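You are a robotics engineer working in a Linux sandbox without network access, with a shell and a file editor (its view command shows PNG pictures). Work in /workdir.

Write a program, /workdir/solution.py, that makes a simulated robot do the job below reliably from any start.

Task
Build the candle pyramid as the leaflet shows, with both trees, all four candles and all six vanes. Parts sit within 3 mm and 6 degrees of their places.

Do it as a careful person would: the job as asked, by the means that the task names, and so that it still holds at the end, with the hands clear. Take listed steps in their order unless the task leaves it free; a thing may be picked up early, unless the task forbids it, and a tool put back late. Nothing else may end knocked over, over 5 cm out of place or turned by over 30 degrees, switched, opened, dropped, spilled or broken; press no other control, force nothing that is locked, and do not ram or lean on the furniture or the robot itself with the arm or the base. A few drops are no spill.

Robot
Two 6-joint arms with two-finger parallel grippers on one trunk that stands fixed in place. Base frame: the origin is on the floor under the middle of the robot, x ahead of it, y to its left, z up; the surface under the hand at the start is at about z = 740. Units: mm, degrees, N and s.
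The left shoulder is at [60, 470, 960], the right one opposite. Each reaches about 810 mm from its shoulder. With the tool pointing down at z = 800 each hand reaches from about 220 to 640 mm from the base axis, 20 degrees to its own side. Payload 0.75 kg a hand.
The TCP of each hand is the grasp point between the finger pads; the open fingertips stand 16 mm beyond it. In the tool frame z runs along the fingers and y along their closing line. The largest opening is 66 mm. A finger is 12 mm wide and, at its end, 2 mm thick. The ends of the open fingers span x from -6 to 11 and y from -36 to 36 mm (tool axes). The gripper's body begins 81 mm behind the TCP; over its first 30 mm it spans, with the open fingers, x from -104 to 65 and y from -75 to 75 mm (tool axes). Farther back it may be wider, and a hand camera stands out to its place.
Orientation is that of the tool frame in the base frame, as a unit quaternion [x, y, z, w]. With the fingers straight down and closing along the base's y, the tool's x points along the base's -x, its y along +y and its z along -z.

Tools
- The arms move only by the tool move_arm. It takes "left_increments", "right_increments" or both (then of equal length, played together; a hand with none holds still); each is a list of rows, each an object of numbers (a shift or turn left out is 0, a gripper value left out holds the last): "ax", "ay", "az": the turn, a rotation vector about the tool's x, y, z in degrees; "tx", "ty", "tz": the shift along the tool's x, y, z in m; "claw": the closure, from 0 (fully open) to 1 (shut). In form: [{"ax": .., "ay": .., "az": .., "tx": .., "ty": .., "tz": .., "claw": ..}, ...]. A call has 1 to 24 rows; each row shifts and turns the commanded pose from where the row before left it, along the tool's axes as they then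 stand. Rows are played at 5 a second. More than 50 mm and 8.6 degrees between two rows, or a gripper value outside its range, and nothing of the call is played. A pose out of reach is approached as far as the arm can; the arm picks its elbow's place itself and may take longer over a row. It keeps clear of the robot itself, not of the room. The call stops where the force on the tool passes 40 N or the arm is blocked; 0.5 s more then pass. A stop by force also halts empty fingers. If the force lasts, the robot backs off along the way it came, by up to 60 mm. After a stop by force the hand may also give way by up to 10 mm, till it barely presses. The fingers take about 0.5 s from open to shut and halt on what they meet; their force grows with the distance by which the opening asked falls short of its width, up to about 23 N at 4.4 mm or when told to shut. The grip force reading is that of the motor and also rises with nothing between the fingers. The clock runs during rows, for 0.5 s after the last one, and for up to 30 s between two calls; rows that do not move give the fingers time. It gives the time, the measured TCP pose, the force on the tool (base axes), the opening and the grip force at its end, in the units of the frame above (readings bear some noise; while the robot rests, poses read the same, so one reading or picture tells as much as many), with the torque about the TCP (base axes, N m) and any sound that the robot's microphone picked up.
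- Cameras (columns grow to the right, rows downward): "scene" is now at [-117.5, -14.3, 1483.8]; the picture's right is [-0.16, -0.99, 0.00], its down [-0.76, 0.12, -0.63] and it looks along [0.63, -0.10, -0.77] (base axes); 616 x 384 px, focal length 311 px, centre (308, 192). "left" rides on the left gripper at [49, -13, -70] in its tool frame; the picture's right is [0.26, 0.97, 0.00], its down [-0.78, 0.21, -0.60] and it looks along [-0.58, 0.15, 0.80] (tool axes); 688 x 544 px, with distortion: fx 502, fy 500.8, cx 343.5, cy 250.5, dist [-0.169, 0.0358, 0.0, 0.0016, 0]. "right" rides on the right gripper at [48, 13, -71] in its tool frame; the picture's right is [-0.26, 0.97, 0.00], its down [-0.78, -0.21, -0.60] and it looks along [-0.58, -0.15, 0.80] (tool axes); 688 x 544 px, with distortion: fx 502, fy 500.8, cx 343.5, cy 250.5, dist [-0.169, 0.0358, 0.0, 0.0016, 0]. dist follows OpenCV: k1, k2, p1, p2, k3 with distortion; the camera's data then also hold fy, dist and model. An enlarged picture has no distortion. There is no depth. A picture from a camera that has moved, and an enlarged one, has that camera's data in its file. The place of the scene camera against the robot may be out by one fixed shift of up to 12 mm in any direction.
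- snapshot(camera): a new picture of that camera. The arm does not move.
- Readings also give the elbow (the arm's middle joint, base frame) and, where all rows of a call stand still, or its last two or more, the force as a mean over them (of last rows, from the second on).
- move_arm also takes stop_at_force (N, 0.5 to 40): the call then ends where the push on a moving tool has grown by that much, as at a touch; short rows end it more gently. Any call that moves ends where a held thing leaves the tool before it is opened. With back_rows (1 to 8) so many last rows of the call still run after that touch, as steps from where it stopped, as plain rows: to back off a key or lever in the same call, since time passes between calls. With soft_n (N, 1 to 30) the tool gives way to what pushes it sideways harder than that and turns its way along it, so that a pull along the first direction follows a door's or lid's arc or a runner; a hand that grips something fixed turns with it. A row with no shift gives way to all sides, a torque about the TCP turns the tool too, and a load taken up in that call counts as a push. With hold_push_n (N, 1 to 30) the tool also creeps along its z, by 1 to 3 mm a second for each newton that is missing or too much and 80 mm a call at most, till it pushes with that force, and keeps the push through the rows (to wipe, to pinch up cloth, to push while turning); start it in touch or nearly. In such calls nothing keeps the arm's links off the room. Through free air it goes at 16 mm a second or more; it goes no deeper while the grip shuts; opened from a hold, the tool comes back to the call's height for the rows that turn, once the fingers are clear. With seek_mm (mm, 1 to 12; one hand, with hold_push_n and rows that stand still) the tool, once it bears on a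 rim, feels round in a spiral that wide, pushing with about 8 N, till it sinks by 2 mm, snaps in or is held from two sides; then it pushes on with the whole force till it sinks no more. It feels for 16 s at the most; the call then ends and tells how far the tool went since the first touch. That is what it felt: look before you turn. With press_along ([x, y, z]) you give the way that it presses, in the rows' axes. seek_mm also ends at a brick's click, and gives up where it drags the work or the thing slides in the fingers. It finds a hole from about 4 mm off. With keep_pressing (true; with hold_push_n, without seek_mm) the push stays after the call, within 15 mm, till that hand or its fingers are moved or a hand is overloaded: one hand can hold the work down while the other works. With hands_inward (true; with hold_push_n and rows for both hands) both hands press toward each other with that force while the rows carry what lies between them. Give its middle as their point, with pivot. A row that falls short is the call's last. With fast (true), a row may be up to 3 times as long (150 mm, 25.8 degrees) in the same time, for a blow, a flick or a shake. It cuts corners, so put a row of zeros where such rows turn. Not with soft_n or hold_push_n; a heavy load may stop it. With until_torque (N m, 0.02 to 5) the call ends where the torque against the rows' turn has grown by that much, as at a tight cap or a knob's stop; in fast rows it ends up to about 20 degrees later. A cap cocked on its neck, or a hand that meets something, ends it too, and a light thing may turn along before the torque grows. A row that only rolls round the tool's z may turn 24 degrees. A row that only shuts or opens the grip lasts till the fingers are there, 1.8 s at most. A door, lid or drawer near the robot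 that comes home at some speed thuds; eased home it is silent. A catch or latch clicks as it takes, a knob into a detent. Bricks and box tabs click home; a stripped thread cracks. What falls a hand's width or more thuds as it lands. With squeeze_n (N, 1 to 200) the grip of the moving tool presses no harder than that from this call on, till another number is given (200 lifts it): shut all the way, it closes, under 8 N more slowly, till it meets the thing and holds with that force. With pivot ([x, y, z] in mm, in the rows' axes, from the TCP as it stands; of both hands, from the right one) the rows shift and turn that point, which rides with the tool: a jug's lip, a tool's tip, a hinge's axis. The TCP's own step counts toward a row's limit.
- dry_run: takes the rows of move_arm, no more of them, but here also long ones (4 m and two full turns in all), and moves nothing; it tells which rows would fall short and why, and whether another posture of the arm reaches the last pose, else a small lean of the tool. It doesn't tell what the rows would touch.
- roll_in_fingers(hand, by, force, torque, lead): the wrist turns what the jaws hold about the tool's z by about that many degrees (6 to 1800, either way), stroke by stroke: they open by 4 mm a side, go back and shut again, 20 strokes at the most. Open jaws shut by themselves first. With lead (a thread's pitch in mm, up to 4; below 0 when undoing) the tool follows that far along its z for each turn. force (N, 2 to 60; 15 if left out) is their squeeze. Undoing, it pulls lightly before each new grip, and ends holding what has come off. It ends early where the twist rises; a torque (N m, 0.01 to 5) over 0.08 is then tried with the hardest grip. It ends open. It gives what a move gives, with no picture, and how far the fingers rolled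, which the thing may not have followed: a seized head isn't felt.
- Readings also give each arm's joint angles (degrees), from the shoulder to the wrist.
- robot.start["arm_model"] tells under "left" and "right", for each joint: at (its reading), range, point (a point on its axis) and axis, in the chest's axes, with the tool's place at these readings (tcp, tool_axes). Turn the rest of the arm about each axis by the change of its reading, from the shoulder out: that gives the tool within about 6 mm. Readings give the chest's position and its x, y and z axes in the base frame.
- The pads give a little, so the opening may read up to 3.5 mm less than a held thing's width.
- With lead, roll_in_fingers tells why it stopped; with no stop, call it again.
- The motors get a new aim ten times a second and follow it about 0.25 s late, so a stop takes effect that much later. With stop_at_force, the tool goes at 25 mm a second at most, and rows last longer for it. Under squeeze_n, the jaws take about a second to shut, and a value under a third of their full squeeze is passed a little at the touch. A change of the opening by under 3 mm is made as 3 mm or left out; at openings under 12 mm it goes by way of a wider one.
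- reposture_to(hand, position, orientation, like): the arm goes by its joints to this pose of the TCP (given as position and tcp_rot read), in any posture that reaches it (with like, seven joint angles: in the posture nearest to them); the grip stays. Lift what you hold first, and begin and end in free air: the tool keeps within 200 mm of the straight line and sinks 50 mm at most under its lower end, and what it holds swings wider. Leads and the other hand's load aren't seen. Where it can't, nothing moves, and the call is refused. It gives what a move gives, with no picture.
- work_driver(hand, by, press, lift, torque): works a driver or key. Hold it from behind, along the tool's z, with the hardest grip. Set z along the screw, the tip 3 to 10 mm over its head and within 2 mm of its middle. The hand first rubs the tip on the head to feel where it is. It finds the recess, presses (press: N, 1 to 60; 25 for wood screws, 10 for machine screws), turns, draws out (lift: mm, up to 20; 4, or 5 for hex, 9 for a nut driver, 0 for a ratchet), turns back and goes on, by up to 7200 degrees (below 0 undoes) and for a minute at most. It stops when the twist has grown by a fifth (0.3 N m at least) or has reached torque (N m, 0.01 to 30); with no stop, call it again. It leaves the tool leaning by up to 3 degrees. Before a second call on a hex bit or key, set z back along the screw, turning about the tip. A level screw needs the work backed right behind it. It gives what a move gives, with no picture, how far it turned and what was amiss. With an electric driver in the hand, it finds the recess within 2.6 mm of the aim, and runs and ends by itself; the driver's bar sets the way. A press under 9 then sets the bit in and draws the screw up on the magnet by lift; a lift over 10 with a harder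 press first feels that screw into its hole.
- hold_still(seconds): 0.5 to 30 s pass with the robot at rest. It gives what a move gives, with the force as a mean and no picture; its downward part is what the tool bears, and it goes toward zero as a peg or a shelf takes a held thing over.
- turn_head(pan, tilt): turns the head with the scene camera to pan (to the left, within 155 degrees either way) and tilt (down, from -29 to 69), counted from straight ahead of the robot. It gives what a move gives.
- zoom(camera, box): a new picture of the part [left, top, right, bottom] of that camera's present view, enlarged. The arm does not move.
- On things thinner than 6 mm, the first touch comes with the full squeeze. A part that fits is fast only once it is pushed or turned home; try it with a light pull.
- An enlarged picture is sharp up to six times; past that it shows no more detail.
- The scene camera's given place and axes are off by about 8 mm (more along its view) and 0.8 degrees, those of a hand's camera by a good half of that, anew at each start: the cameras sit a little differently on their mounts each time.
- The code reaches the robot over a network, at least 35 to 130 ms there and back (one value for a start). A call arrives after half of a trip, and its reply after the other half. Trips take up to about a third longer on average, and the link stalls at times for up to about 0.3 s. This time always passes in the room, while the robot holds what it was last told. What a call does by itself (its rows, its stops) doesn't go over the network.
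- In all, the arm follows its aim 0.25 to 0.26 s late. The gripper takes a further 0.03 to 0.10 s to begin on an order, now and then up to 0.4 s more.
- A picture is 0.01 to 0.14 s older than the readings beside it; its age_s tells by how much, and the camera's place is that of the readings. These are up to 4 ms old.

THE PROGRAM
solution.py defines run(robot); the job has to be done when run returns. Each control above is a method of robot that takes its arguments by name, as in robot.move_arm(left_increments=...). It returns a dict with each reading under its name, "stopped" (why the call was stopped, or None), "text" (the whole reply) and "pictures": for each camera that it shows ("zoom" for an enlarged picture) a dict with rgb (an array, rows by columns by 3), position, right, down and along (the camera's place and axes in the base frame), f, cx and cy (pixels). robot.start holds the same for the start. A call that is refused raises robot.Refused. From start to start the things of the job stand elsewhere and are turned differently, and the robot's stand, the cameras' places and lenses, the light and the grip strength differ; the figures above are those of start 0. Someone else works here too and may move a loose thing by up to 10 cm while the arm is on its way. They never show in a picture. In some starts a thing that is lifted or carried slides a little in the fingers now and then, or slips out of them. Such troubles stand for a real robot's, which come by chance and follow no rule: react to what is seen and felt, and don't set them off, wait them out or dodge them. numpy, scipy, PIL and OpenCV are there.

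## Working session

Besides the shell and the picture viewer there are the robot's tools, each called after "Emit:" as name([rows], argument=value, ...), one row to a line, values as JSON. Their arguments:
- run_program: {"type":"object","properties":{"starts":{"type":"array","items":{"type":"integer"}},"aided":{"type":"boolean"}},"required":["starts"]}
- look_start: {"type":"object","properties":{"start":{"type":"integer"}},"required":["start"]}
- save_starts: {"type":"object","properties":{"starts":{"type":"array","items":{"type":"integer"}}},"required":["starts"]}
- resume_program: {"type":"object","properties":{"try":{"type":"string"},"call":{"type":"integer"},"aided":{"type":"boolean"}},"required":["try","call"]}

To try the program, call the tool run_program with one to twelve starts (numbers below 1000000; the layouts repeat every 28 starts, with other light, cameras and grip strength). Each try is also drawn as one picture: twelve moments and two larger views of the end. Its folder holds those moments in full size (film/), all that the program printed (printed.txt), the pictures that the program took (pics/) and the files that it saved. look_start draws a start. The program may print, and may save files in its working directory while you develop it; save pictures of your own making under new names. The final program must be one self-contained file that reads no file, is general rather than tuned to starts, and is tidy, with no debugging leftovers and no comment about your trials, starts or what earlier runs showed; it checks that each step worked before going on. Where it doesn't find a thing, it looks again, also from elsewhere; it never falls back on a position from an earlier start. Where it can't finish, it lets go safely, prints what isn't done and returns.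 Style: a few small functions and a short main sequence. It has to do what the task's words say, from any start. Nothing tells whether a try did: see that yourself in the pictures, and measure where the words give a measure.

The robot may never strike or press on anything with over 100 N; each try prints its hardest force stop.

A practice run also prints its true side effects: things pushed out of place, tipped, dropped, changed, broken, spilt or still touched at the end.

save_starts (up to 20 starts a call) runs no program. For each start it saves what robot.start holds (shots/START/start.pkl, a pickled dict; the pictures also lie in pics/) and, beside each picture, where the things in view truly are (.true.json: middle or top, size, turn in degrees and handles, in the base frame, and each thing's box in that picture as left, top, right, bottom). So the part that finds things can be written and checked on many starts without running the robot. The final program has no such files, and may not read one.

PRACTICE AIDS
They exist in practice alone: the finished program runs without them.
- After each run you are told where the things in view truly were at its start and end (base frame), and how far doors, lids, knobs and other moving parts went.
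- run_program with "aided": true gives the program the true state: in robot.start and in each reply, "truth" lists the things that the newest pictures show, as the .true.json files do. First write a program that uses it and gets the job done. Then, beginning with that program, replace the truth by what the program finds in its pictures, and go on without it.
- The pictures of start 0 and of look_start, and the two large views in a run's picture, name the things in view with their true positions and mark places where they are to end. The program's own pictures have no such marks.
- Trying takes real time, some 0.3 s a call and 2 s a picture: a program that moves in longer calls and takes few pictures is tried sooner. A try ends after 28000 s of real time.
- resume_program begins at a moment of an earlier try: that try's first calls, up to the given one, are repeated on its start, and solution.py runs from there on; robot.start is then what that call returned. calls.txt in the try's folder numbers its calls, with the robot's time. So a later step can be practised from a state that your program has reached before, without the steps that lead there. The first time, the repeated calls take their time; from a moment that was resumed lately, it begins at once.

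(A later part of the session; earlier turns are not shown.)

```bash
cd /workdir && cat build.sh && ./build.sh a-m && wc -l src/*.py solution.py && cat src/m_main.py
```

```text
#!/bin/bash
# build.sh MODS [tail.py] : dev build; "build.sh final" : the deliverable
cd /workdir
if [ "$1" = final ]; then cat src/*.py | grep -v "#D$" > solution.py; else cat src/[$1]_*.py dev/rec.py $2 > solution.py; echo "run=recorded(run)" >> solution.py; fi
python -c "import ast;ast.parse(open('solution.py').read())" && wc -l solution.py
2355 solution.py
   104 src/a_base.py
   217 src/b_shape.py
   101 src/c_parts.py
   365 src/d_vision.py
    54 src/e_kin.py
   249 src/f_arm.py
    95 src/g_route.py
   218 src/h_world.py
    99 src/i_find.py
   256 src/j_plan.py
   234 src/k_look.py
   145 src/l_hands.py
   159 src/m_main.py
  2355 solution.py
  4651 total


# ---------------------------------------------------------------- the job

def free_seats(world, name):
    carrier, places, _ = STEPS[name]
    seats = [Frame(place, world.one(carrier)) for place in places]
    if name == "hub":
        seats[0].local = seats[0].local @ turn("z", heading(world.one("base").pose[:, 0]) - heading(seats[0].pose[:, 0]))
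    taken = [part.seat.local[:3, 3] for part in world.all(name) if part.seat is not None]
    return [seat for seat in seats if all(np.linalg.norm(seat.local[:3, 3] - other) > 5 for other in taken)]


def review(world, name):
    """Makes sure of the loose parts of a kind, searching for one if none is known; notes those that sit in a seat."""
    if not make_sure(world, name):
        take_stock(world)
        if not make_sure(world, name):
            hunt(world, name)
    for part in world.loose(name):
        for seat in free_seats(world, name):
            if np.linalg.norm(part.centre - carry(seat.pose, part.middle)) < 3:
                sits(part, seat)


def fetch(world, name):
    """Picks up the part of a kind that is easiest to get into a seat, or else draws one nearer."""
    loose, seats = world.loose(name), free_seats(world, name)
    in_the_way = [part for part in loose if any(np.linalg.norm(part.position - seat.position) < 25 for seat in seats)]
    cost, part, *plan = pick_plan(world, in_the_way or [part for part in loose if part.sure] or loose, seats)
    print(f"  pick {name} cost {cost:.1f} {plan[0].side} at {plan[2][:3, 3].round()} lean {angle_between((part.pose @ plan[1])[:3, 2], -UP):.0f} width {plan[3]} open {plan[4]:.0f} skew {angle_between(plan[1][:3, 1], plan[2][:3, 1]):.0f}")  #D
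    if cost < np.inf:
        pick(world, part, *plan)
    else:
        draw_nearer(world, part)


def deliver(world, arm):
    """Gets the held part into a free seat, passing it between the hands where its grip does not suit."""
    name = arm.load.name
    seats = free_seats(world, name)
    for passes in (1, 0, None):
        direct = place_plan(world, arm, seats)
        if direct[0] < PASSING or passes is None:
            break
        cost, *plan = pass_plan(world, arm, next(itertools.islice(onward_costs(world, arm.load, seats), passes, None)), direct[0])
        print(f"  pass cost {cost:.1f} direct {direct[0]:.1f}", plan and (plan[1][:3, 3].round(), arm.true.tool(plan[0])[:3, 3].round()))  #D
        if cost == np.inf:
            break
        hand_over(world, arm, *plan)
        arm = arm.other
    print(f"  place cost {direct[0]:.1f} {arm.side} open {direct[3]:.0f}")  #D
    if direct[0] == np.inf:
        raise Trouble(f"the {name} cannot be set in as it is held")
    place(world, arm, *direct[1:])


def advance(world, name):
    """Takes the next step toward seating one more part of a kind."""
    if not world.holders():
        review(world, name)
        if world.loose(name):
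            fetch(world, name)
    for arm in world.holders():
        deliver(world, arm)


def recover(world):
    """Gets the hands clear after a setback, makes sure of what they hold or lays it down, and looks the table over."""
    for arm in world.arms:
        if arm.has_lost_load():
            world.forget(arm.load)
            arm.load = None
        world.back_off(arm)
    for arm in world.holders():
        world.park(arm.other)
        arm.load.setbacks += 1
        if arm.load.setbacks > 2:
            set_aside(world, arm)
        else:
            world.park(arm)
            watch(world, arm, arm.load.centre)
            check_grip(world, arm, close_views(world, arm, arm.load.centre)[0])
    take_stock(world)


def complete(world, name):
    """Fills all seats for a kind of part, as long as there is progress."""
    tries, shaken = 0, False
    while free_seats(world, name):
        missing, tries = len(free_seats(world, name)), tries + 1
        print(name, "try", tries, "call", callno(world), "cpu", round(_tm.process_time()))  #D
        if tries > 14:
            raise Trouble(f"a {name} could not be set in")
        try:
            if shaken:
                recover(world)
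            shaken = False
            advance(world, name)
        except SETBACKS as trouble:
            print("Setback:", trouble)
            _tb.print_exc(file=_sys.stdout) if not isinstance(trouble, Trouble) else 0  #D
            shaken = True
        if len(free_seats(world, name)) < missing:
            tries = 0
            dump_state(world, name + str(COUNTS[name] - missing + 1))  #D


def prepare(world):
    """Finds the fixtures and calibrates the arms and cameras against them."""
    for _ in range(3):
        world.things = []
        try:
            survey = world.survey()
            find_fixtures(world, survey)
            share = calibrate(world, survey)
            print("calibrated", share)  #D
            if share > 0.6:
                return
        except SETBACKS as trouble:
            print("Setback:", trouble)
    raise Trouble("the base and the boards could not be made out")


def build(world):
    for _ in range(3):
        for name in STEPS:
            if free_seats(world, name):
                take_stock(world)
                complete(world, name)
        if inspect(world):
            return
    raise Trouble("some parts do not stay in their places")


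def withdraw(world):
    """Lays down what is still held and takes the hands out of the way."""
    for arm in world.arms:
        try:
            world.back_off(arm)
            if arm.load is not None and not arm.has_lost_load():
                set_aside(world, arm)
            world.park(arm)
        except SETBACKS as trouble:
            print("Setback:", trouble)


def run(robot):
    world = World(robot)
    try:
        prepare(world)
        dump_state(world, "calibrated")  #D
        build(world)
        print("The pyramid is built.")
    except SETBACKS as trouble:
        seated = [part.name for part in world.things if part.seat is not None]
        print(f"Not finished: {trouble}. Still to be set in:",
              ", ".join(f"{count - seated.count(name)} x {name}" for name, count in COUNTS.items() if seated.count(name) < count))
    withdraw(world)
```

```bash
cd /workdir && cat src/l_hands.py
```

```text
# ---------------------------------------------------------------- picking, passing and placing

def grasp(arm, part, grip, width):
    """Goes in from the standoff and shuts the fingers on a part; gives the part's pose in the hand."""
    goal, opening = part.pose @ grip, arm.opening
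    arm.settle(goal @ shift(z=-22), (0, 0, 12), (1.6, 1.6, 3))
    arm.line(goal @ shift(z=-8), stride=5.0, free=False)
    blocked = arm.feed(goal, goal[:3, 2]) > 3
    if not blocked:
        arm.open_to(0)
    print(f"   grasp miss {arm.miss(goal).round(1)} opening {arm.opening} width {width}")  #D
    if blocked or not max(width - 5, 0.3) < arm.opening < width + 3:
        show(world_of[0], "badgrasp", [world_of[0].hand_picture(arm), zoom_on(world_of[0], part)], part)  #D
        let_go(arm, opening)
        raise Trouble(f"the fingers did not close on the {part.name} as expected")
    return inverse(grip @ shift(*(inverse(goal) @ arm.pose)[:3, 3] * [1, 0, 1]))


def take(arm, part, local):
    arm.load, arm.held_opening = part, arm.opening
    part.failed_grips.pop()
    part.parent, part.local, part.seat, part.sure, part.views = arm.stance, local, None, False, []


def let_go(arm, opening):
    arm.load = None
    arm.open_to(opening)
    arm.line(arm.pose @ shift(z=-STANDOFF), stride=6.0, free=False)


def pick(world, part, arm, way_in, grip, width, opening):
    """Looks at a part once more from just before it, takes it and lifts it."""
    part.failed_grips.append(way_in)
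    world.park(arm.other)
    pictures = part.views or [zoom_on(world, part)]
    world.travel(arm, arm.true.joints_for(part.pose @ way_in @ shift(z=-STANDOFF)))
    arm.open_to(WIDEST)
    picture, part.sure = world.hand_picture(arm), False
    before = part.pose  #D
    unknowns = [Loose(part, spread(4, 4)), Drift(arm.stance, spread(0.5, 0.08))]
    outlines = fit(pictures + [picture], [part], world.things, unknowns, (16, 8, 4, 2))
    share = agreement([outline for outline in outlines if outline.picture is picture])[0]
    show(world, "standoff_" + part.name, [picture], part)  #D
    print(f"   standoff share {share:.2f} moved {offset(part.pose, before).round(1)}")  #D
    if share < 0.27:
        raise Trouble(f"the {part.name} is no longer where it was")
    arm.open_to(opening)
    part.pose = part.pose @ way_in @ inverse(grip)
    take(arm, part, grasp(arm, part, grip, width))
    arm.line(shift(z=world.headroom(part)) @ arm.pose, stride=4.0, free=False)
    check_grip(world, arm, close_views(world, arm, part.centre)[0])


def draw_nearer(world, part):
    """Hooks the shut fingers behind a part that no grip reaches, and slides it toward the robot."""
    cost, *plan = hook_plan(world, part)
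    if cost == np.inf:
        raise Trouble(f"no hand can take the {part.name} where it lies")
    arm, hand, pull = plan
    print(f"  hook {arm.side} at {hand[:3, 3].round()} lean {angle_between(hand[:3, 2], -UP):.0f} pull {pull.round()}")  #D
    world.park(arm.other)
    arm.open_to(0)
    world.travel(arm, arm.true.joints_for(shift(z=LIFT) @ hand))
    arm.settle(shift(z=9) @ hand, (0, 0, 16))
    arm.feed(hand, -UP, (0, 0, 16))
    show(world, "hook", [world.hand_picture(arm), zoom_on(world, part)], part)  #D
    arm.line(shift(*pull) @ hand, stride=3.0, free=False)
    show(world, "hooked", [world.hand_picture(arm), zoom_on(world, part)], part)  #D
    arm.line(shift(z=LIFT) @ arm.pose, stride=5.0, free=False)
    part.pose, part.sure = shift(*pull / 3) @ part.pose, False


def set_aside(world, arm):
    """Lays the held part on the table, feeling for it, so that it can be taken anew."""
    part, (cost, hand, opening) = arm.load, aside_plan(world, arm)
    if cost == np.inf:
        raise Trouble(f"there is no room to lay the {part.name} down")
    world.park(arm.other)
    world.travel(arm, arm.true.joints_for(shift(z=LIFT) @ hand))
    arm.feed(hand, -UP, beyond=3.0)
    part.ride_on(None)
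    part.setbacks = 0
    let_go(arm, opening)


def hand_over(world, giver, joints, grip, width):
    """Passes the held part to the other hand."""
    part, taker = giver.load, giver.other
    part.failed_grips.append(grip)
    world.park(taker)
    world.travel(giver, joints)
    taker.open_to(WIDEST)
    world.travel(taker, taker.true.joints_for(part.pose @ grip @ shift(z=-STANDOFF - 20)))
    pictures = [world.hand_picture(giver), zoom_on(world, part), world.hand_picture(taker)]
    check_grip(world, giver, pictures)
    unknowns = [Loose(part, in_fingers(giver, 1)), Drift(taker.stance, spread(1.5, 0.2)), Loose(pictures[1].camera, spread(0.01, 0.08))]
    outlines = fit(pictures, [part], world.things, unknowns, (12, 6, 3, 2))
    show(world, "meeting_" + part.name, pictures, part)  #D
    print(f"   meeting share {agreement(outlines)[0]:.2f} drift {taker.stance.drift.round(1)}")  #D
    taker.open_to(min(width + 14, WIDEST))
    take(taker, part, grasp(taker, part, grip, width))
    let_go(giver, min(giver.opening + 14, WIDEST))
    check_grip(world, taker, close_views(world, taker, part.centre)[0])


def lower(arm, seat, attempt):
    """Lowers the held part from just over a mouth, a little to one side on later attempts; gives how far short it stays."""
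    way, foot = -seat.pose[:3, 2], arm.load.local[:3, 3]
    aside = turn("z", 137.5 * attempt) @ shift(0.45 * np.sqrt(max(attempt - 1, 0))) @ turn("z", -137.5 * attempt)
    goal = seat.pose @ aside @ inverse(arm.load.local)
    arm.settle(shift(*-way * (STEPS[arm.load.name][2] + 3)) @ goal, foot, (0.8, 0.8, 1.5))
    return arm.feed(goal, way, foot, 5.0, 8)


def insert(world, arm, seat):
    """Sets the held part into its seat under the eye of the other hand, aiming anew till it is seen to be in."""
    part, depth = arm.load, STEPS[arm.load.name][2]
    for attempt in range(8):
        if attempt % 3 == 0:
            goal = seat.pose @ inverse(part.local)
            watch(world, arm, part.position - HOVER / 2 * UP, [goal, goal @ shift(z=-STANDOFF)])
        aim(world, arm, seat)
        short = lower(arm, seat, attempt)
        print(f"   attempt {attempt} short {short:.1f}")  #D
        if short < 3:
            aim(world, arm, seat)
            print(f"   before release off seat {offset(part.pose, seat.pose).round(1)} misfit {misfit(part, part.pose, seat):.2f}")  #D
            if misfit(part, part.pose, seat) < 1.2:
                return
        arm.line(shift(z=depth + HOVER - 6 - short) @ arm.pose, stride=5.0, free=False)
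    raise Trouble(f"the {part.name} does not go into its place")


def place(world, arm, seat, spin, opening):
    part = arm.load
    part.local = part.local @ inverse(spin)
    world.park(arm.other)
    world.travel(arm, arm.true.joints_for(seat.pose @ shift(z=STEPS[part.name][2] + HOVER) @ inverse(part.local)))
    insert(world, arm, seat)
    part.ride_on(None)
    let_go(arm, opening)
    arm.open_to(WIDEST)
    confirm(world, arm, part, seat)
```

```bash
cd /workdir && cat src/k_look.py
```

```text
# ---------------------------------------------------------------- looking closely

IN_FINGERS = spread([2.5, 0.5, 2.5], [1.2, 6, 1.2])
SLIPS = chain(shift(np.arange(-10, 11, 5)), shift(z=np.arange(-5, 21, 5)), turn("y", np.arange(-96, 97, 8)))
ON_CARRIER = spread([1, 1, 0.2], [0.4, 0.4, 4])
IN_SEAT = spread([1.5, 1.5, 3], [2, 2, 4])


def zoom_on(world, part):
    return world.scene_picture(part.centre, 3.2 * part.radius + 60)


def turn_to(world, point, distance, eyes=(), left_out=None, ahead=()):
    """Turns a free hand's camera to a point, from another side than some eyes; gives that arm, if any."""
    sides, options = np.array([world.head.position, *eyes]) - point, []
    busy = [body for arm in world.holders() for body in arm.stance.bodies] + list(ahead)
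    for arm in (arm for arm in world.arms if arm.load is None):
        joints = viewpoints(arm, point, distance, world.fixed() + busy, 45 if busy else 30)
        places = (arm.true.tool(joints) @ arm.mount)[:, :3, 3]
        cost = awkwardness(joints) + np.abs(joints - arm.joints).mean(1) / 60 + np.linalg.norm(point - arm.true.shoulder[:3, 3]) / 150
        cost += 3 * screened(world.fixed(left_out) + busy, point, places)
        cost -= angle_between((places - point)[:, None], sides).min(1, initial=55) / 20
        options += [(cost.min(), arm, joints[cost.argmin()])] if len(cost) else []
    if not options:
        return []
    _, arm, joints = cheapest(options)
    if not busy:
        world.park(arm.other)
    world.travel(arm, joints)
    arm.open_to(WIDEST)
    return [arm]


def look_at(world, point, distance, earlier=(), left_out=None):
    """A picture of a point by a free hand, from a side that the earlier pictures did not see."""
    eyes = [picture.camera.position for picture in earlier]
    return [world.hand_picture(arm) for arm in turn_to(world, point, distance, eyes, left_out)]


def watch(world, arm, point, poses=()):
    """Brings the free hand's camera to bear on a point near the held part, clear of the holding hand's next poses."""
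    ahead = [body for pose in poses for body in gripper_bodies(WIDEST, Frame(pose))]
    any(turn_to(world, point, distance, [arm.stance.camera.position], arm.load, ahead) for distance in (220, 300))


def locate(world, part):
    """Looks at a loose part from several sides till its pose is sure, and forgets it if it isn't there."""
    part.views = [zoom_on(world, part)]
    for _ in range(3):
        part.views += look_at(world, part.centre, 240, part.views, part)
        share = identify(world, part, part.views)
        show(world, "locate_" + part.name, part.views, part)  #D
        part.sure = share > 0.72
        if part.sure or share < 0.25:
            break
    if share < 0.45:
        world.forget(part)


def make_sure(world, name):
    """Looks closely at the loose parts of a kind whose pose is in doubt; gives those that are left."""
    for part in world.loose(name):
        if not part.sure:
            locate(world, part)
    return world.loose(name)


def share_shown(world, pictures, bodies):
    """How much of some bodies' outlines the pictures show right where they are thought to be, and that many points."""
    outlines = [Outline(picture, body, world.things) for picture in pictures for body in bodies if in_view(picture, body)]
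    for outline in outlines:
        outline.measure(3)
    return agreement(outlines)


def follow_fixture(world, picture, body):
    """Finds the base or a board again if it was moved, with all that it carries."""
    riders = world.riders(body)
    if share_shown(world, [picture], riders)[0] < 0.4:
        search = Search(picture, world.fixed(*riders)[:-1], 3, world.top)
        tried = [(share_shown(world, [picture], riders)[1] * 1.3, body.pose)]
        for _, body.pose in search.poses(body, body.pose @ turn("z", np.arange(-40, 41, 4)), body.position, 150, 3):
            tried.append((agreement(fit([picture], riders, world.things, [Loose(body, FLAT)], (14, 8, 4, 2)))[1], body.pose))
        print(f"   fixture {body.name} {[round(t[0]) for t in tried]} moved {offset(best(tried)[1], tried[0][1]).round(1)}")  #D
        body.pose = best(tried)[1]


def take_stock(world):
    """Looks the table over: follows the fixtures, forgets parts that are gone and finds those that are missing."""
    for arm in world.arms:
        world.park(arm)
    picture = world.survey()
    for body in world.all("base", "rack", "tray"):
        follow_fixture(world, picture, body)
    for part in world.loose(*STEPS):
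        area = Search(picture, world.fixed(part)[:-1], 2).match(part, part.pose, 2)[0]
        share = share_shown(world, [picture], [part])[0]
        print(f"   stock {part.name} area {area:.0f} share {share:.2f} at {part.centre.round()}") if share < 0.4 and part.sure else 0  #D
        part.sure &= share > 0.2
        if area < LOOKS[part.name][2] / 2 and share < 0.4:
            world.forget(part)
            print(f"   gone {part.name} {area:.0f} {share:.2f} at {part.centre.round()}")  #D
    for name in LOOKS:
        find_parts(world, picture, name, COUNTS[name] - len(world.all(name)))
    show(world, "stock", [picture])  #D


def hunt(world, name):
    """Searches the table with the hands' cameras for a part that the scene camera does not find."""
    spots = [np.array([x, y, TABLE]) for x in (320, 480, 640) for y in (-600, -400, -200, 0, 200, 400, 600)]
    for spot in sorted(spots, key=lambda spot: np.linalg.norm(spot - world.one("base").position)):
        for picture in look_at(world, spot, 330) if inset(world.top, spot) > 0 else ():
            if find_parts(world, picture, name, 1) and make_sure(world, name):
                return
    raise Trouble(f"no {name} is in sight")


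def in_fingers(arm, looseness):
    """The covariance of the held part's pose: it may slide and swivel between the pads."""
    spin = lever(arm.load.position - arm.stance.position) @ block_diag(*[arm.pose[:3, :3]] * 2)
    return looseness ** 2 * spin @ IN_FINGERS @ spin.T


def check_grip(world, arm, pictures, looseness=1.0):
    """Measures how the part sits in the fingers, searching more widely if it has slid."""
    part, before = arm.load, arm.load.local
    arm.check_load()
    share = agreement(fit(pictures, [part], world.things, [Loose(part, in_fingers(arm, looseness))], (16, 9, 5, 3)))[0]
    if share < 0.65:
        searches = searches_for(world, part, pictures)
        slid = sorted(arm.pose @ SLIPS @ before, key=lambda pose: -sum(search.match(part, pose, 0)[0] for search in searches))
        poses = [part.pose, arm.pose @ before, *slid[:5]]
        _, share, part.pose = best([try_pose(world, part, pose, searches, in_fingers(arm, 1)) for pose in poses])
    print(f"   in hand share {share:.2f} moved {offset(part.local @ inverse(before), np.eye(4)).round(1)} opening {arm.opening}")  #D
    show(world, "grip_" + part.name, pictures, part)  #D
    if share < 0.4:
        part.local = before
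        raise Trouble(f"the {part.name} is not in the hand as it should be")


def follow_spin(world, carrier, pictures, left_out=None):
    """Finds how far the turntable or the hub has spun, with the parts that it carries."""
    riders, home, tried = [body for body in world.riders(carrier) if body is not left_out], carrier.pose, []
    for angles in (range(-24, 25, 8), [*range(-176, -24, 8), *range(32, 180, 8)]) if carrier.name in SPINNING else ():
        for angle in angles:
            carrier.pose = home @ turn("z", angle)
            share, hits = agreement(fit(pictures, riders, world.things, [Loose(carrier, ON_CARRIER)], (12, 5)))
            tried.append((hits - 2 * np.sqrt(abs(angle)), share, carrier.pose))
        _, share, carrier.pose = best(tried)
        print(f"   spin {carrier.name} share {share:.2f} by {offset(carrier.pose, home)[5]:.0f}") if share < 0.6 or abs(offset(carrier.pose, home)[5]) > 8 else 0  #D
        if share > 0.6:
            break


def close_views(world, arm, point):
    """Pictures of a point by a hand, the scene camera and the other hand if near, and the unknowns for their errors."""
    pictures = [world.hand_picture(arm), world.scene_picture(point, 230)]
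    errors = [Drift(arm.stance, spread(0.8, 0.12)), Loose(pictures[1].camera, spread(0.01, 0.08))]
    x, y, z = carry(inverse(arm.other.stance.camera.pose), point)
    if 2.5 * np.hypot(x, y) < z < 380:
        return pictures + [world.hand_picture(arm.other)], errors + [Drift(arm.other.stance, spread(0.8, 0.12))]
    return pictures, errors


def aim(world, arm, seat):
    """Measures the held part against the thing that carries its seat."""
    part, carrier = arm.load, seat.parent
    before, was = arm.load.local, seat.pose  #D
    pictures, errors = close_views(world, arm, (part.centre + seat.position) / 2)
    looseness = 0.35 if len(pictures) < 3 else 1.0
    check_grip(world, arm, pictures, looseness)
    follow_spin(world, carrier, pictures)
    unknowns = [Loose(part, in_fingers(arm, looseness)), Loose(carrier, ON_CARRIER), *errors]
    pyramid = world.riders(world.one("base"))
    share = agreement([o for o in fit(pictures, [part] + pyramid, world.things, unknowns, (12, 6, 3)) if o.body is not part])[0]
    if share < 0.3:
        raise Trouble("the pyramid is not where it was")
    outlines = fit(pictures, [part, carrier] + world.all(*GUIDES.get(part.name, ())), world.things, unknowns, (3, 2))
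    show(world, "aim_" + part.name, pictures, part)  #D
    print(f"   aim all {share:.2f} share {agreement(outlines, part)[0]:.2f} carrier {agreement(outlines, carrier)[0]:.2f} in hand {offset(part.local @ inverse(before), np.eye(4)).round(1)} seat {offset(seat.pose, was).round(1)} drift {arm.stance.drift.round(1)}")  #D


def misfit(part, pose, seat):
    """How far a part at a pose is off a seat, as a share of what is allowed."""
    off = offset(pose, seat.pose)
    twist = abs(off[5]) / 9 * (part.name in ("beam", "vane"))
    return max(np.linalg.norm(off[:3]) / 2.6, np.linalg.norm(off[3:5]) / 5.5, twist)


def sits(part, seat):
    """Whether a part is in a seat, one way round or another; if so it is noted as seated."""
    if min(misfit(part, part.pose @ spin, seat) for spin in Grips(part.name).symmetries) < 1:
        part.ride_on(seat.parent)
        part.seat = seat
    else:
        part.ride_on(None)
        part.seat, part.sure = None, False
    return part.seat is seat


def confirm(world, arm, part, seat):
    """Checks that a part which was let go of sits in its seat."""
    part.parent, part.local = seat.parent, seat.local
    pictures, errors = close_views(world, arm, part.centre)
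    follow_spin(world, seat.parent, pictures, part)
    follow_spin(world, part, pictures)
    unknowns = [Loose(part, IN_SEAT), Loose(seat.parent, ON_CARRIER), *errors]
    share = agreement(fit(pictures, world.riders(world.one("base")), world.things, unknowns, (14, 7, 3, 2)), part)[0]
    show(world, "seated_" + part.name, pictures, part)  #D
    print(f"   after release share {share:.2f} off seat {offset(part.pose, seat.pose).round(1)}")  #D
    if share < 0.5 or not sits(part, seat):
        part.ride_on(None)
        raise Trouble(f"the {part.name} does not seem to sit in its place")


def inspect(world):
    """Looks at the pyramid from several sides; gives whether all parts are still in their seats."""
    base, pictures = world.one("base"), []
    for _ in range(3):
        pictures += look_at(world, base.position + 90 * UP, 330, pictures)
    errors = [Drift(picture.camera.parent, spread(0.8, 0.12)) for picture in pictures]
    pictures.append(world.scene_picture(base.position + 90 * UP, 380))
    for name in SPINNING:
        follow_spin(world, world.one(name), pictures)
    fit(pictures, world.riders(base), world.things, [*errors, Loose(pictures[-1].camera, spread(0.01, 0.08))], (8, 4, 2))
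    for part in world.all(*STEPS):
        share, hits = agreement(fit(pictures, [part], world.things, [Loose(part, IN_SEAT)], (6, 3, 2)))
        print(f"   inspect {part.name} share {share:.2f} hits {hits} off {offset(part.pose, part.seat.pose).round(1)}")  #D
        if share < 0.3 or not sits(part, part.seat):
            part.seat, part.sure = None, False
    show(world, "inspect", pictures)  #D
    return not world.loose(*STEPS)
```

Emit:
run_program(starts=[86,89,90,91,92,93])

```text
start 86: the program did not end by itself; ended at 1670 s after 987 calls; force stops 0; side effects: py vane1 is still touched; picture: runs/033_start86/film.png
truly, at the start (base frame, mm): pyramid base middle [479.0, -38.0, 760.0], turned 2.0 degrees; slim candle middle [277.0, -232.0, 783.0], turned -92.0 degrees; slim candle middle [275.0, -298.0, 783.0], turned -92.0 degrees; slim candle middle [273.0, -364.0, 783.0], turned -92.0 degrees; slim candle middle [270.0, -430.0, 783.0], turned -92.0 degrees; turntable middle [272.0, -26.0, 763.0], turned 93.0 degrees; little fir tree middle [395.0, -373.0, 780.0], turned 49.0 degrees; little fir tree middle [457.0, -220.0, 780.0], turned 58.0 degrees; turned post middle [443.0, -363.0, 806.0], turned -92.0 degrees; turned post middle [441.0, -411.0, 806.0], turned -92.0 degrees; cross beam middle [379.0, -520.0, 752.0], turned -104.0 degrees; centre shaft middle [439.0, -459.0, 810.0], turned -92.0 degrees; fan hub middle [509.0, -499.0, 771.0], turned -59.0 degrees; fan vane middle [570.0, 208.0, 753.0], turned -131.0 degrees; fan vane middle [225.0, 183.0, 751.0], turned 123.0 degrees; fan vane middle [411.0, 144.0, 754.0], turned -11.0 degrees
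truly, at the end (base frame, mm): pyramid base middle [479.0, -38.0, 760.0], turned 2.0 degrees; slim candle middle [553.0, -105.0, 796.0], turned 2.0 degrees; slim candle middle [412.0, -111.0, 796.0], turned 47.0 degrees; slim candle middle [406.0, 30.0, 796.0], turned 3.0 degrees; slim candle middle [547.0, 36.0, 796.0], turned 3.0 degrees; turntable middle [480.0, -38.0, 784.0], turned 6.0 degrees; little fir tree middle [476.0, -4.0, 800.0], turned -176.0 degrees; little fir tree middle [483.0, -72.0, 800.0], turned 165.0 degrees; turned post middle [554.0, -34.0, 816.0], turned -131.0 degrees; turned post middle [404.0, -41.0, 816.0], turned -132.0 degrees; cross beam middle [479.0, -38.0, 864.0], turned -178.0 degrees; fan hub middle [478.0, -37.0, 914.0], turned -63.0 degrees; fan vane middle [455.0, 126.0, 959.0], turned -135.0 degrees; fan vane middle [225.0, 183.0, 751.0], turned 123.0 degrees; fan vane middle [447.0, 23.0, 910.0], turned 117.0 degrees; fan vane middle [442.0, -94.0, 910.0], turned -122.0 degrees

start 89: the program ran to its end; ended at 2067 s after 1207 calls; force stops 0; side effects: none; picture: runs/033_start89/film.png
truly, at the start (base frame, mm): pyramid base middle [517.0, -58.0, 760.0], turned 8.0 degrees; slim candle middle [348.0, -255.0, 783.0], turned -90.0 degrees; slim candle middle [348.0, -321.0, 783.0], turned -90.0 degrees; slim candle middle [348.0, -387.0, 783.0], turned -90.0 degrees; slim candle middle [348.0, -453.0, 783.0], turned -90.0 degrees; turntable middle [462.0, -557.0, 763.0], turned -89.0 degrees; little fir tree middle [693.0, -387.0, 772.0], turned 33.0 degrees; little fir tree middle [493.0, -290.0, 780.0], turned 117.0 degrees; turned post middle [518.0, -380.0, 806.0], turned -90.0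 degrees; turned post middle [518.0, -428.0, 806.0], turned -90.0 degrees; cross beam middle [568.0, -431.0, 754.0], turned -87.0 degrees; centre shaft middle [518.0, -476.0, 810.0], turned -90.0 degrees; fan hub middle [425.0, -452.0, 773.0], turned 4.0 degrees; fan vane middle [385.0, 308.0, 765.0], turned 146.0 degrees; fan vane middle [412.0, 216.0, 755.0], turned -1.0 degrees; fan vane middle [412.0, 153.0, 768.0], turned 4.0 degrees
truly, at the end (base frame, mm): pyramid base middle [517.0, -57.0, 760.0], turned 8.0 degrees; slim candle middle [458.0, -137.0, 796.0], turned 83.0 degrees; slim candle middle [437.0, 3.0, 796.0], turned 144.0 degrees; slim candle middle [597.0, -117.0, 796.0], turned -141.0 degrees; slim candle middle [577.0, 23.0, 796.0], turned 9.0 degrees; turntable middle [518.0, -58.0, 784.0], turned 13.0 degrees; little fir tree middle [510.0, -24.0, 800.0], turned 106.0 degrees; little fir tree middle [526.0, -90.0, 800.0], turned -130.0 degrees; turned post middle [443.0, -68.0, 816.0], turned 9.0 degrees; turned post middle [592.0, -47.0, 816.0], turned -22.0 degrees; cross beam middle [517.0, -58.0, 864.0], turned 8.0 degrees; centre shaft middle [517.0, -58.0, 848.0], turned 86.0 degrees; fan hub middle [517.0, -58.0, 914.0], turned 11.0 degrees; fan vane middle [472.0, -8.0, 911.0], turned 132.0 degrees; fan vane middle [540.0, 5.0, 911.0], turned 70.0 degrees; fan vane middle [584.0, -46.0, 911.0], turned 10.0 degrees
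The pyramid is built.
calls 1208 cpu 458 MB 1689

start 90: the program ran to its end; ended at 3664 s after 2073 calls; force stops 1, the hardest at 41 N; side effects: none; picture: runs/033_start90/film.png
truly, at the start (base frame, mm): pyramid base middle [432.0, -137.0, 760.0], turned 87.0 degrees; slim candle middle [240.0, -376.0, 783.0], turned -89.0 degrees; slim candle middle [241.0, -442.0, 783.0], turned -89.0 degrees; slim candle middle [242.0, -508.0, 783.0], turned -89.0 degrees; slim candle middle [243.0, -574.0, 783.0], turned -89.0 degrees; turntable middle [402.0, -389.0, 771.0], turned -14.0 degrees; little fir tree middle [611.0, -414.0, 772.0], turned 152.0 degrees; little fir tree middle [228.0, -94.0, 772.0], turned 167.0 degrees; turned post middle [412.0, -498.0, 806.0], turned -89.0 degrees; turned post middle [412.0, -546.0, 806.0], turned -89.0 degrees; cross beam middle [365.0, -631.0, 750.0], turned 0.0 degrees; centre shaft middle [413.0, -594.0, 810.0], turned -89.0 degrees; fan hub middle [627.0, -540.0, 765.0], turned -39.0 degrees; fan vane middle [242.0, 215.0, 752.0], turned 137.0 degrees; fan vane middle [351.0, 392.0, 752.0], turned 146.0 degrees; fan vane middle [262.0, 93.0, 765.0], turned 164.0 degrees
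truly, at the end (base frame, mm): pyramid base middle [418.0, -67.0, 760.0], turned 84.0 degrees; slim candle middle [498.0, -5.0, 796.0], turned 163.0 degrees; slim candle middle [481.0, -145.0, 796.0], turned -97.0 degrees; slim candle middle [340.0, -130.0, 796.0], turned 132.0 degrees; slim candle middle [356.0, 11.0, 796.0], turned 175.0 degrees; turntable middle [418.0, -67.0, 784.0], turned 68.0 degrees; little fir tree middle [385.0, -55.0, 799.0], turned 18.0 degrees; little fir tree middle [449.0, -79.0, 802.0], turned -38.0 degrees; turned post middle [424.0, 7.0, 816.0], turned 129.0 degrees; turned post middle [408.0, -142.0, 816.0], turned 74.0 degrees; cross beam middle [413.0, -67.0, 864.0], turned 84.0 degrees; centre shaft middle [414.0, -68.0, 848.0], turned 94.0 degrees; fan hub middle [481.0, -36.0, 806.0], turned -40.0 degrees; fan vane middle [505.0, 395.0, 752.0], turned -2.0 degrees; fan vane middle [445.0, -54.0, 859.0], turned -156.0 degrees; fan vane middle [530.0, -77.0, 785.0], turned -39.0 degrees
Setback: the fingers did not close on the candle as expected
Setback: the fingers did not close on the candle as expected
Setback: the fingers did not close on the candle as expected
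Setback: the fingers did not close on the candle as expected
Setback: the fingers did not close on the candle as expected
Setback: the vane is no longer where it was
      feed aim -3.0 miss [ 0.8  0.4 -0.5 -0.1  0.4 -0. ] F [-10.9   3.2   2.7]
calls 2074 cpu 792 MB 1783

start 91: the program ran to its end; ended at 1909 s after 1075 calls; force stops 0; side effects: py vane1 is still touched; picture: runs/033_start91/film.png
truly, at the start (base frame, mm): pyramid base middle [477.0, 79.0, 760.0], turned -179.0 degrees; slim candle middle [348.0, -155.0, 783.0], turned -90.0 degrees; slim candle middle [348.0, -221.0, 783.0], turned -90.0 degrees; slim candle middle [348.0, -287.0, 783.0], turned -90.0 degrees; slim candle middle [348.0, -353.0, 783.0], turned -90.0 degrees; turntable middle [513.0, -187.0, 771.0], turned -90.0 degrees; little fir tree middle [420.0, -270.0, 780.0], turned -5.0 degrees; little fir tree middle [304.0, -277.0, 772.0], turned -10.0 degrees; turned post middle [518.0, -280.0, 806.0], turned -90.0 degrees; turned post middle [518.0, -328.0, 806.0], turned -90.0 degrees; cross beam middle [611.0, -354.0, 759.0], turned 67.0 degrees; centre shaft middle [518.0, -376.0, 810.0], turned -90.0 degrees; fan hub middle [525.0, -496.0, 765.0], turned -163.0 degrees; fan vane middle [301.0, 69.0, 752.0], turned -102.0 degrees; fan vane middle [630.0, 555.0, 752.0], turned -50.0 degrees; fan vane middle [389.0, 466.0, 752.0], turned 83.0 degrees
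truly, at the end (base frame, mm): pyramid base middle [477.0, 79.0, 760.0], turned -179.0 degrees; slim candle middle [408.0, 8.0, 796.0], turned 165.0 degrees; slim candle middle [549.0, 10.0, 796.0], turned 46.0 degrees; slim candle middle [405.0, 149.0, 796.0], turned -163.0 degrees; turntable middle [477.0, 79.0, 784.0], turned 4.0 degrees; little fir tree middle [480.0, 45.0, 800.0], turned -2.0 degrees; turned post middle [402.0, 78.0, 816.0], turned 78.0 degrees; cross beam middle [477.0, 79.0, 864.0], turned 1.0 degrees; fan hub middle [477.0, 79.0, 914.0], turned -120.0 degrees; fan vane middle [300.0, 71.0, 784.0], turned -103.0 degrees; fan vane middle [630.0, 555.0, 752.0], turned -50.0 degrees; fan vane middle [445.0, 139.0, 911.0], turned 118.0 degrees; fan vane middle [511.0, 21.0, 911.0], turned -61.0 degrees; fan vane middle [410.0, 80.0, 911.0], turned 179.0 degrees; fan vane middle [545.0, 79.0, 911.0], turned -1.0 degrees; vane board middle [481.0, 367.0, 755.0], turned -90.0 degrees
Setback: the right arm was stopped: stopped in row 8 (right hand): the held thing left the tool; the commanded
Setback: there is no free way for the left arm
Setback: there is no free way for the left arm
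Setback: there is no free way for the left arm
Setback: there is no free way for the left arm
Setback: there is no free way for the left arm
Setback: there is no free way for the left arm
calls 1076 cpu 461 MB 1709

start 92: the program ran to its end; ended at 1916 s after 1128 calls; force stops 0; side effects: none; picture: runs/033_start92/film.png
truly, at the start (base frame, mm): pyramid base middle [432.0, -6.0, 760.0], turned -87.0 degrees; slim candle middle [348.0, -205.0, 783.0], turned -90.0 degrees; slim candle middle [348.0, -271.0, 783.0], turned -90.0 degrees; slim candle middle [348.0, -337.0, 783.0], turned -90.0 degrees; slim candle middle [348.0, -403.0, 783.0], turned -90.0 degrees; turntable middle [758.0, -327.0, 763.0], turned -90.0 degrees; little fir tree middle [304.0, -220.0, 772.0], turned -22.0 degrees; little fir tree middle [431.0, -488.0, 772.0], turned 81.0 degrees; turned post middle [518.0, -330.0, 806.0], turned -90.0 degrees; turned post middle [518.0, -378.0, 806.0], turned -90.0 degrees; cross beam middle [596.0, -478.0, 750.0], turned 170.0 degrees; centre shaft middle [518.0, -426.0, 810.0], turned -90.0 degrees; fan hub middle [544.0, -232.0, 773.0], turned -4.0 degrees; fan vane middle [397.0, 483.0, 756.0], turned -86.0 degrees; fan vane middle [406.0, 321.0, 768.0], turned -2.0 degrees; fan vane middle [352.0, 205.0, 762.0], turned 54.0 degrees
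truly, at the end (base frame, mm): pyramid base middle [433.0, -6.0, 760.0], turned -87.0 degrees; slim candle middle [358.0, 61.0, 796.0], turned -12.0 degrees; slim candle middle [367.0, -80.0, 796.0], turned -177.0 degrees; slim candle middle [508.0, -72.0, 796.0], turned 63.0 degrees; slim candle middle [500.0, 69.0, 796.0], turned -86.0 degrees; turntable middle [433.0, -6.0, 784.0], turned -88.0 degrees; little fir tree middle [468.0, -5.0, 800.0], turned -7.0 degrees; little fir tree middle [400.0, -7.0, 800.0], turned 115.0 degrees; turned post middle [437.0, -81.0, 816.0], turned 154.0 degrees; turned post middle [428.0, 69.0, 816.0], turned -86.0 degrees; cross beam middle [433.0, -6.0, 864.0], turned -87.0 degrees; centre shaft middle [433.0, -6.0, 848.0], turned 74.0 degrees; fan hub middle [432.0, -6.0, 914.0], turned 29.0 degrees; fan vane middle [492.0, 27.0, 911.0], turned 29.0 degrees; fan vane middle [431.0, -73.0, 911.0], turned -91.0 degrees; fan vane middle [490.0, -41.0, 911.0], turned -32.0 degrees
Setback: the shaft is not in the hand as it should be
The pyramid is built.
calls 1129 cpu 467 MB 1678

start 93: the program ran to its end; ended at 6262 s after 3199 calls; force stops 1, the hardest at 40 N; side effects: none; picture: runs/033_start93/film.png
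truly, at the start (base frame, mm): pyramid base middle [482.0, 30.0, 760.0], turned 3.0 degrees; slim candle middle [298.0, -205.0, 783.0], turned -90.0 degrees; slim candle middle [298.0, -271.0, 783.0], turned -90.0 degrees; slim candle middle [298.0, -337.0, 783.0], turned -90.0 degrees; slim candle middle [298.0, -403.0, 783.0], turned -90.0 degrees; turntable middle [463.0, -237.0, 771.0], turned -90.0 degrees; little fir tree middle [549.0, -436.0, 780.0], turned -82.0 degrees; little fir tree middle [314.0, -500.0, 772.0], turned -129.0 degrees; turned post middle [468.0, -330.0, 806.0], turned -90.0 degrees; turned post middle [468.0, -378.0, 806.0], turned -90.0 degrees; cross beam middle [558.0, -310.0, 764.0], turned -90.0 degrees; centre shaft middle [468.0, -426.0, 810.0], turned -90.0 degrees; fan hub middle [707.0, -298.0, 765.0], turned 72.0 degrees; fan vane middle [355.0, 372.0, 757.0], turned 0.0 degrees; fan vane middle [341.0, 507.0, 752.0], turned -33.0 degrees; fan vane middle [254.0, 2.0, 752.0], turned -103.0 degrees
truly, at the end (base frame, mm): pyramid base middle [481.0, 34.0, 760.0], turned 3.0 degrees; slim candle middle [414.0, -40.0, 796.0], turned -87.0 degrees; slim candle middle [555.0, -33.0, 796.0], turned -118.0 degrees; slim candle middle [407.0, 101.0, 796.0], turned -147.0 degrees; slim candle middle [549.0, 108.0, 796.0], turned 64.0 degrees; turntable middle [481.0, 34.0, 784.0], turned 43.0 degrees; little fir tree middle [504.0, 9.0, 800.0], turned -38.0 degrees; little fir tree middle [458.0, 59.0, 800.0], turned 127.0 degrees; turned post middle [406.0, 28.0, 816.0], turned 61.0 degrees; turned post middle [556.0, 35.0, 816.0], turned 60.0 degrees; cross beam middle [481.0, 30.0, 865.0], turned -177.0 degrees; centre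 shaft middle [485.0, 42.0, 826.0], turned 81.0 degrees; fan hub middle [379.0, 571.0, 765.0], turned -178.0 degrees; fan vane middle [506.0, -557.0, 752.0], turned -60.0 degrees; fan vane middle [295.0, -69.0, 752.0], turned 116.0 degrees; fan vane middle [550.0, -560.0, 752.0], turned -91.0 degrees
Setback: the vane does not seem to sit in its place
Setback: the left arm cannot reach there
Setback: the pyramid is not where it was
Setback: the left arm cannot reach there
Setback: the pyramid is not where it was
Setback: the pyramid is not where it was
      feed aim -2.6 miss [ 0.3 -0.9 -3.1 -0.3 -0.7  0.3] F [-6.4 -4.8 12.9]
calls 3200 cpu 2194 MB 1781
```

```bash
cd /workdir && cat dev/b.sh; cat dev/v.sh; tail -5 runs/033_start86/printed.txt; tail -8 runs/033_start86/out.txt; tail -4 runs/033_start86/calls.txt | cut -c1-300; ls runs/033_start86
```

```text
#!/bin/bash
# b.sh RUNGLOB : only the notable lines
for d in /workdir/runs/$1*; do echo "== $(basename $d)"; awk '/ try /{t=$1" "$3"@"$5} /Setback|Not fin|hook|fixture|gone|Error|built/{print t": "$0} /attempt [1-9]/{print t": "$0} /pick .* cost (inf|[1-9][0-9]\.)/{print t": "$0} /in hand share 0.[0-5]/{print t": "$0} /standoff share 0.[0-5]/{print t": "$0} /release share 0.[0-6]/{print t": "$0} /inspect .* share 0.[0-5]/{print t": "$0}' $d/out.txt | sed -e 's/  */ /g' -e 's/\[ /[/g' | cut -c1-130 | head -${2:-25}; done
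#!/bin/bash
# v.sh RUNGLOB FROMPATTERN [N] : condensed log
grep -v "^      feed" /workdir/runs/$1*/out.txt | sed -n "/$2/,\$p" | grep -v "inspect .* share 0.[6-9]" | sed -e 's/  */ /g' -e 's/\[ /[/g' -e 's/ \]/]/g' | head -${3:-60} | cut -c1-150
   in hand share 0.89 moved [ 3.  -0.5 -2.5 -0.2 -0.2  0.2] opening 12.8
   meeting share 0.89 drift [ 0.5  0.3 -0.1 -0.   0.   0. ]
      feed settle miss [ 1.2 -0.2 -0.2  0.1 -0.  -0.1]
      feed aim 4.6 miss [ 3.   2.2 -3.4 -0.1 -0.3  0.1] F [-10.6 -17.9  -3.2]
      feed aim 2.1 miss [ 1.   0.8 -1.6 -0.  -0.1 -0. ] F [ -6.4 -10.8  -0.1]
      feed aim -0.0 miss [ 0.2 -0.7 -0.6 -0.1 -0.  -0. ] F [-11.  -18.8  -2.8]
   grasp miss [-0.  -0.9 -0.6 -0.2 -0.1  0.2] opening 1.8 width 2.7
   in hand share 0.94 moved [-0.1 -0.2  0.1 -0.1 -0.1 -0.1] opening 1.8
984 1667.1 s move_arm
985 1669.9 s move_arm
986 1670.0 s snapshot
987 1670.1 s zoom
calls.txt
film
film.png
out.txt
ov
pics
printed.txt
solution.py
state_beam1.pkl
state_calibrated.pkl
state_candle1.pkl
state_candle2.pkl
state_candle3.pkl
state_candle4.pkl
state_hub1.pkl
state_post1.pkl
state_post2.pkl
state_shaft1.pkl
state_tree1.pkl
state_tree2.pkl
state_turntable1.pkl
state_vane1.pkl
state_vane2.pkl
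state_vane3.pkl
state_vane4.pkl
```

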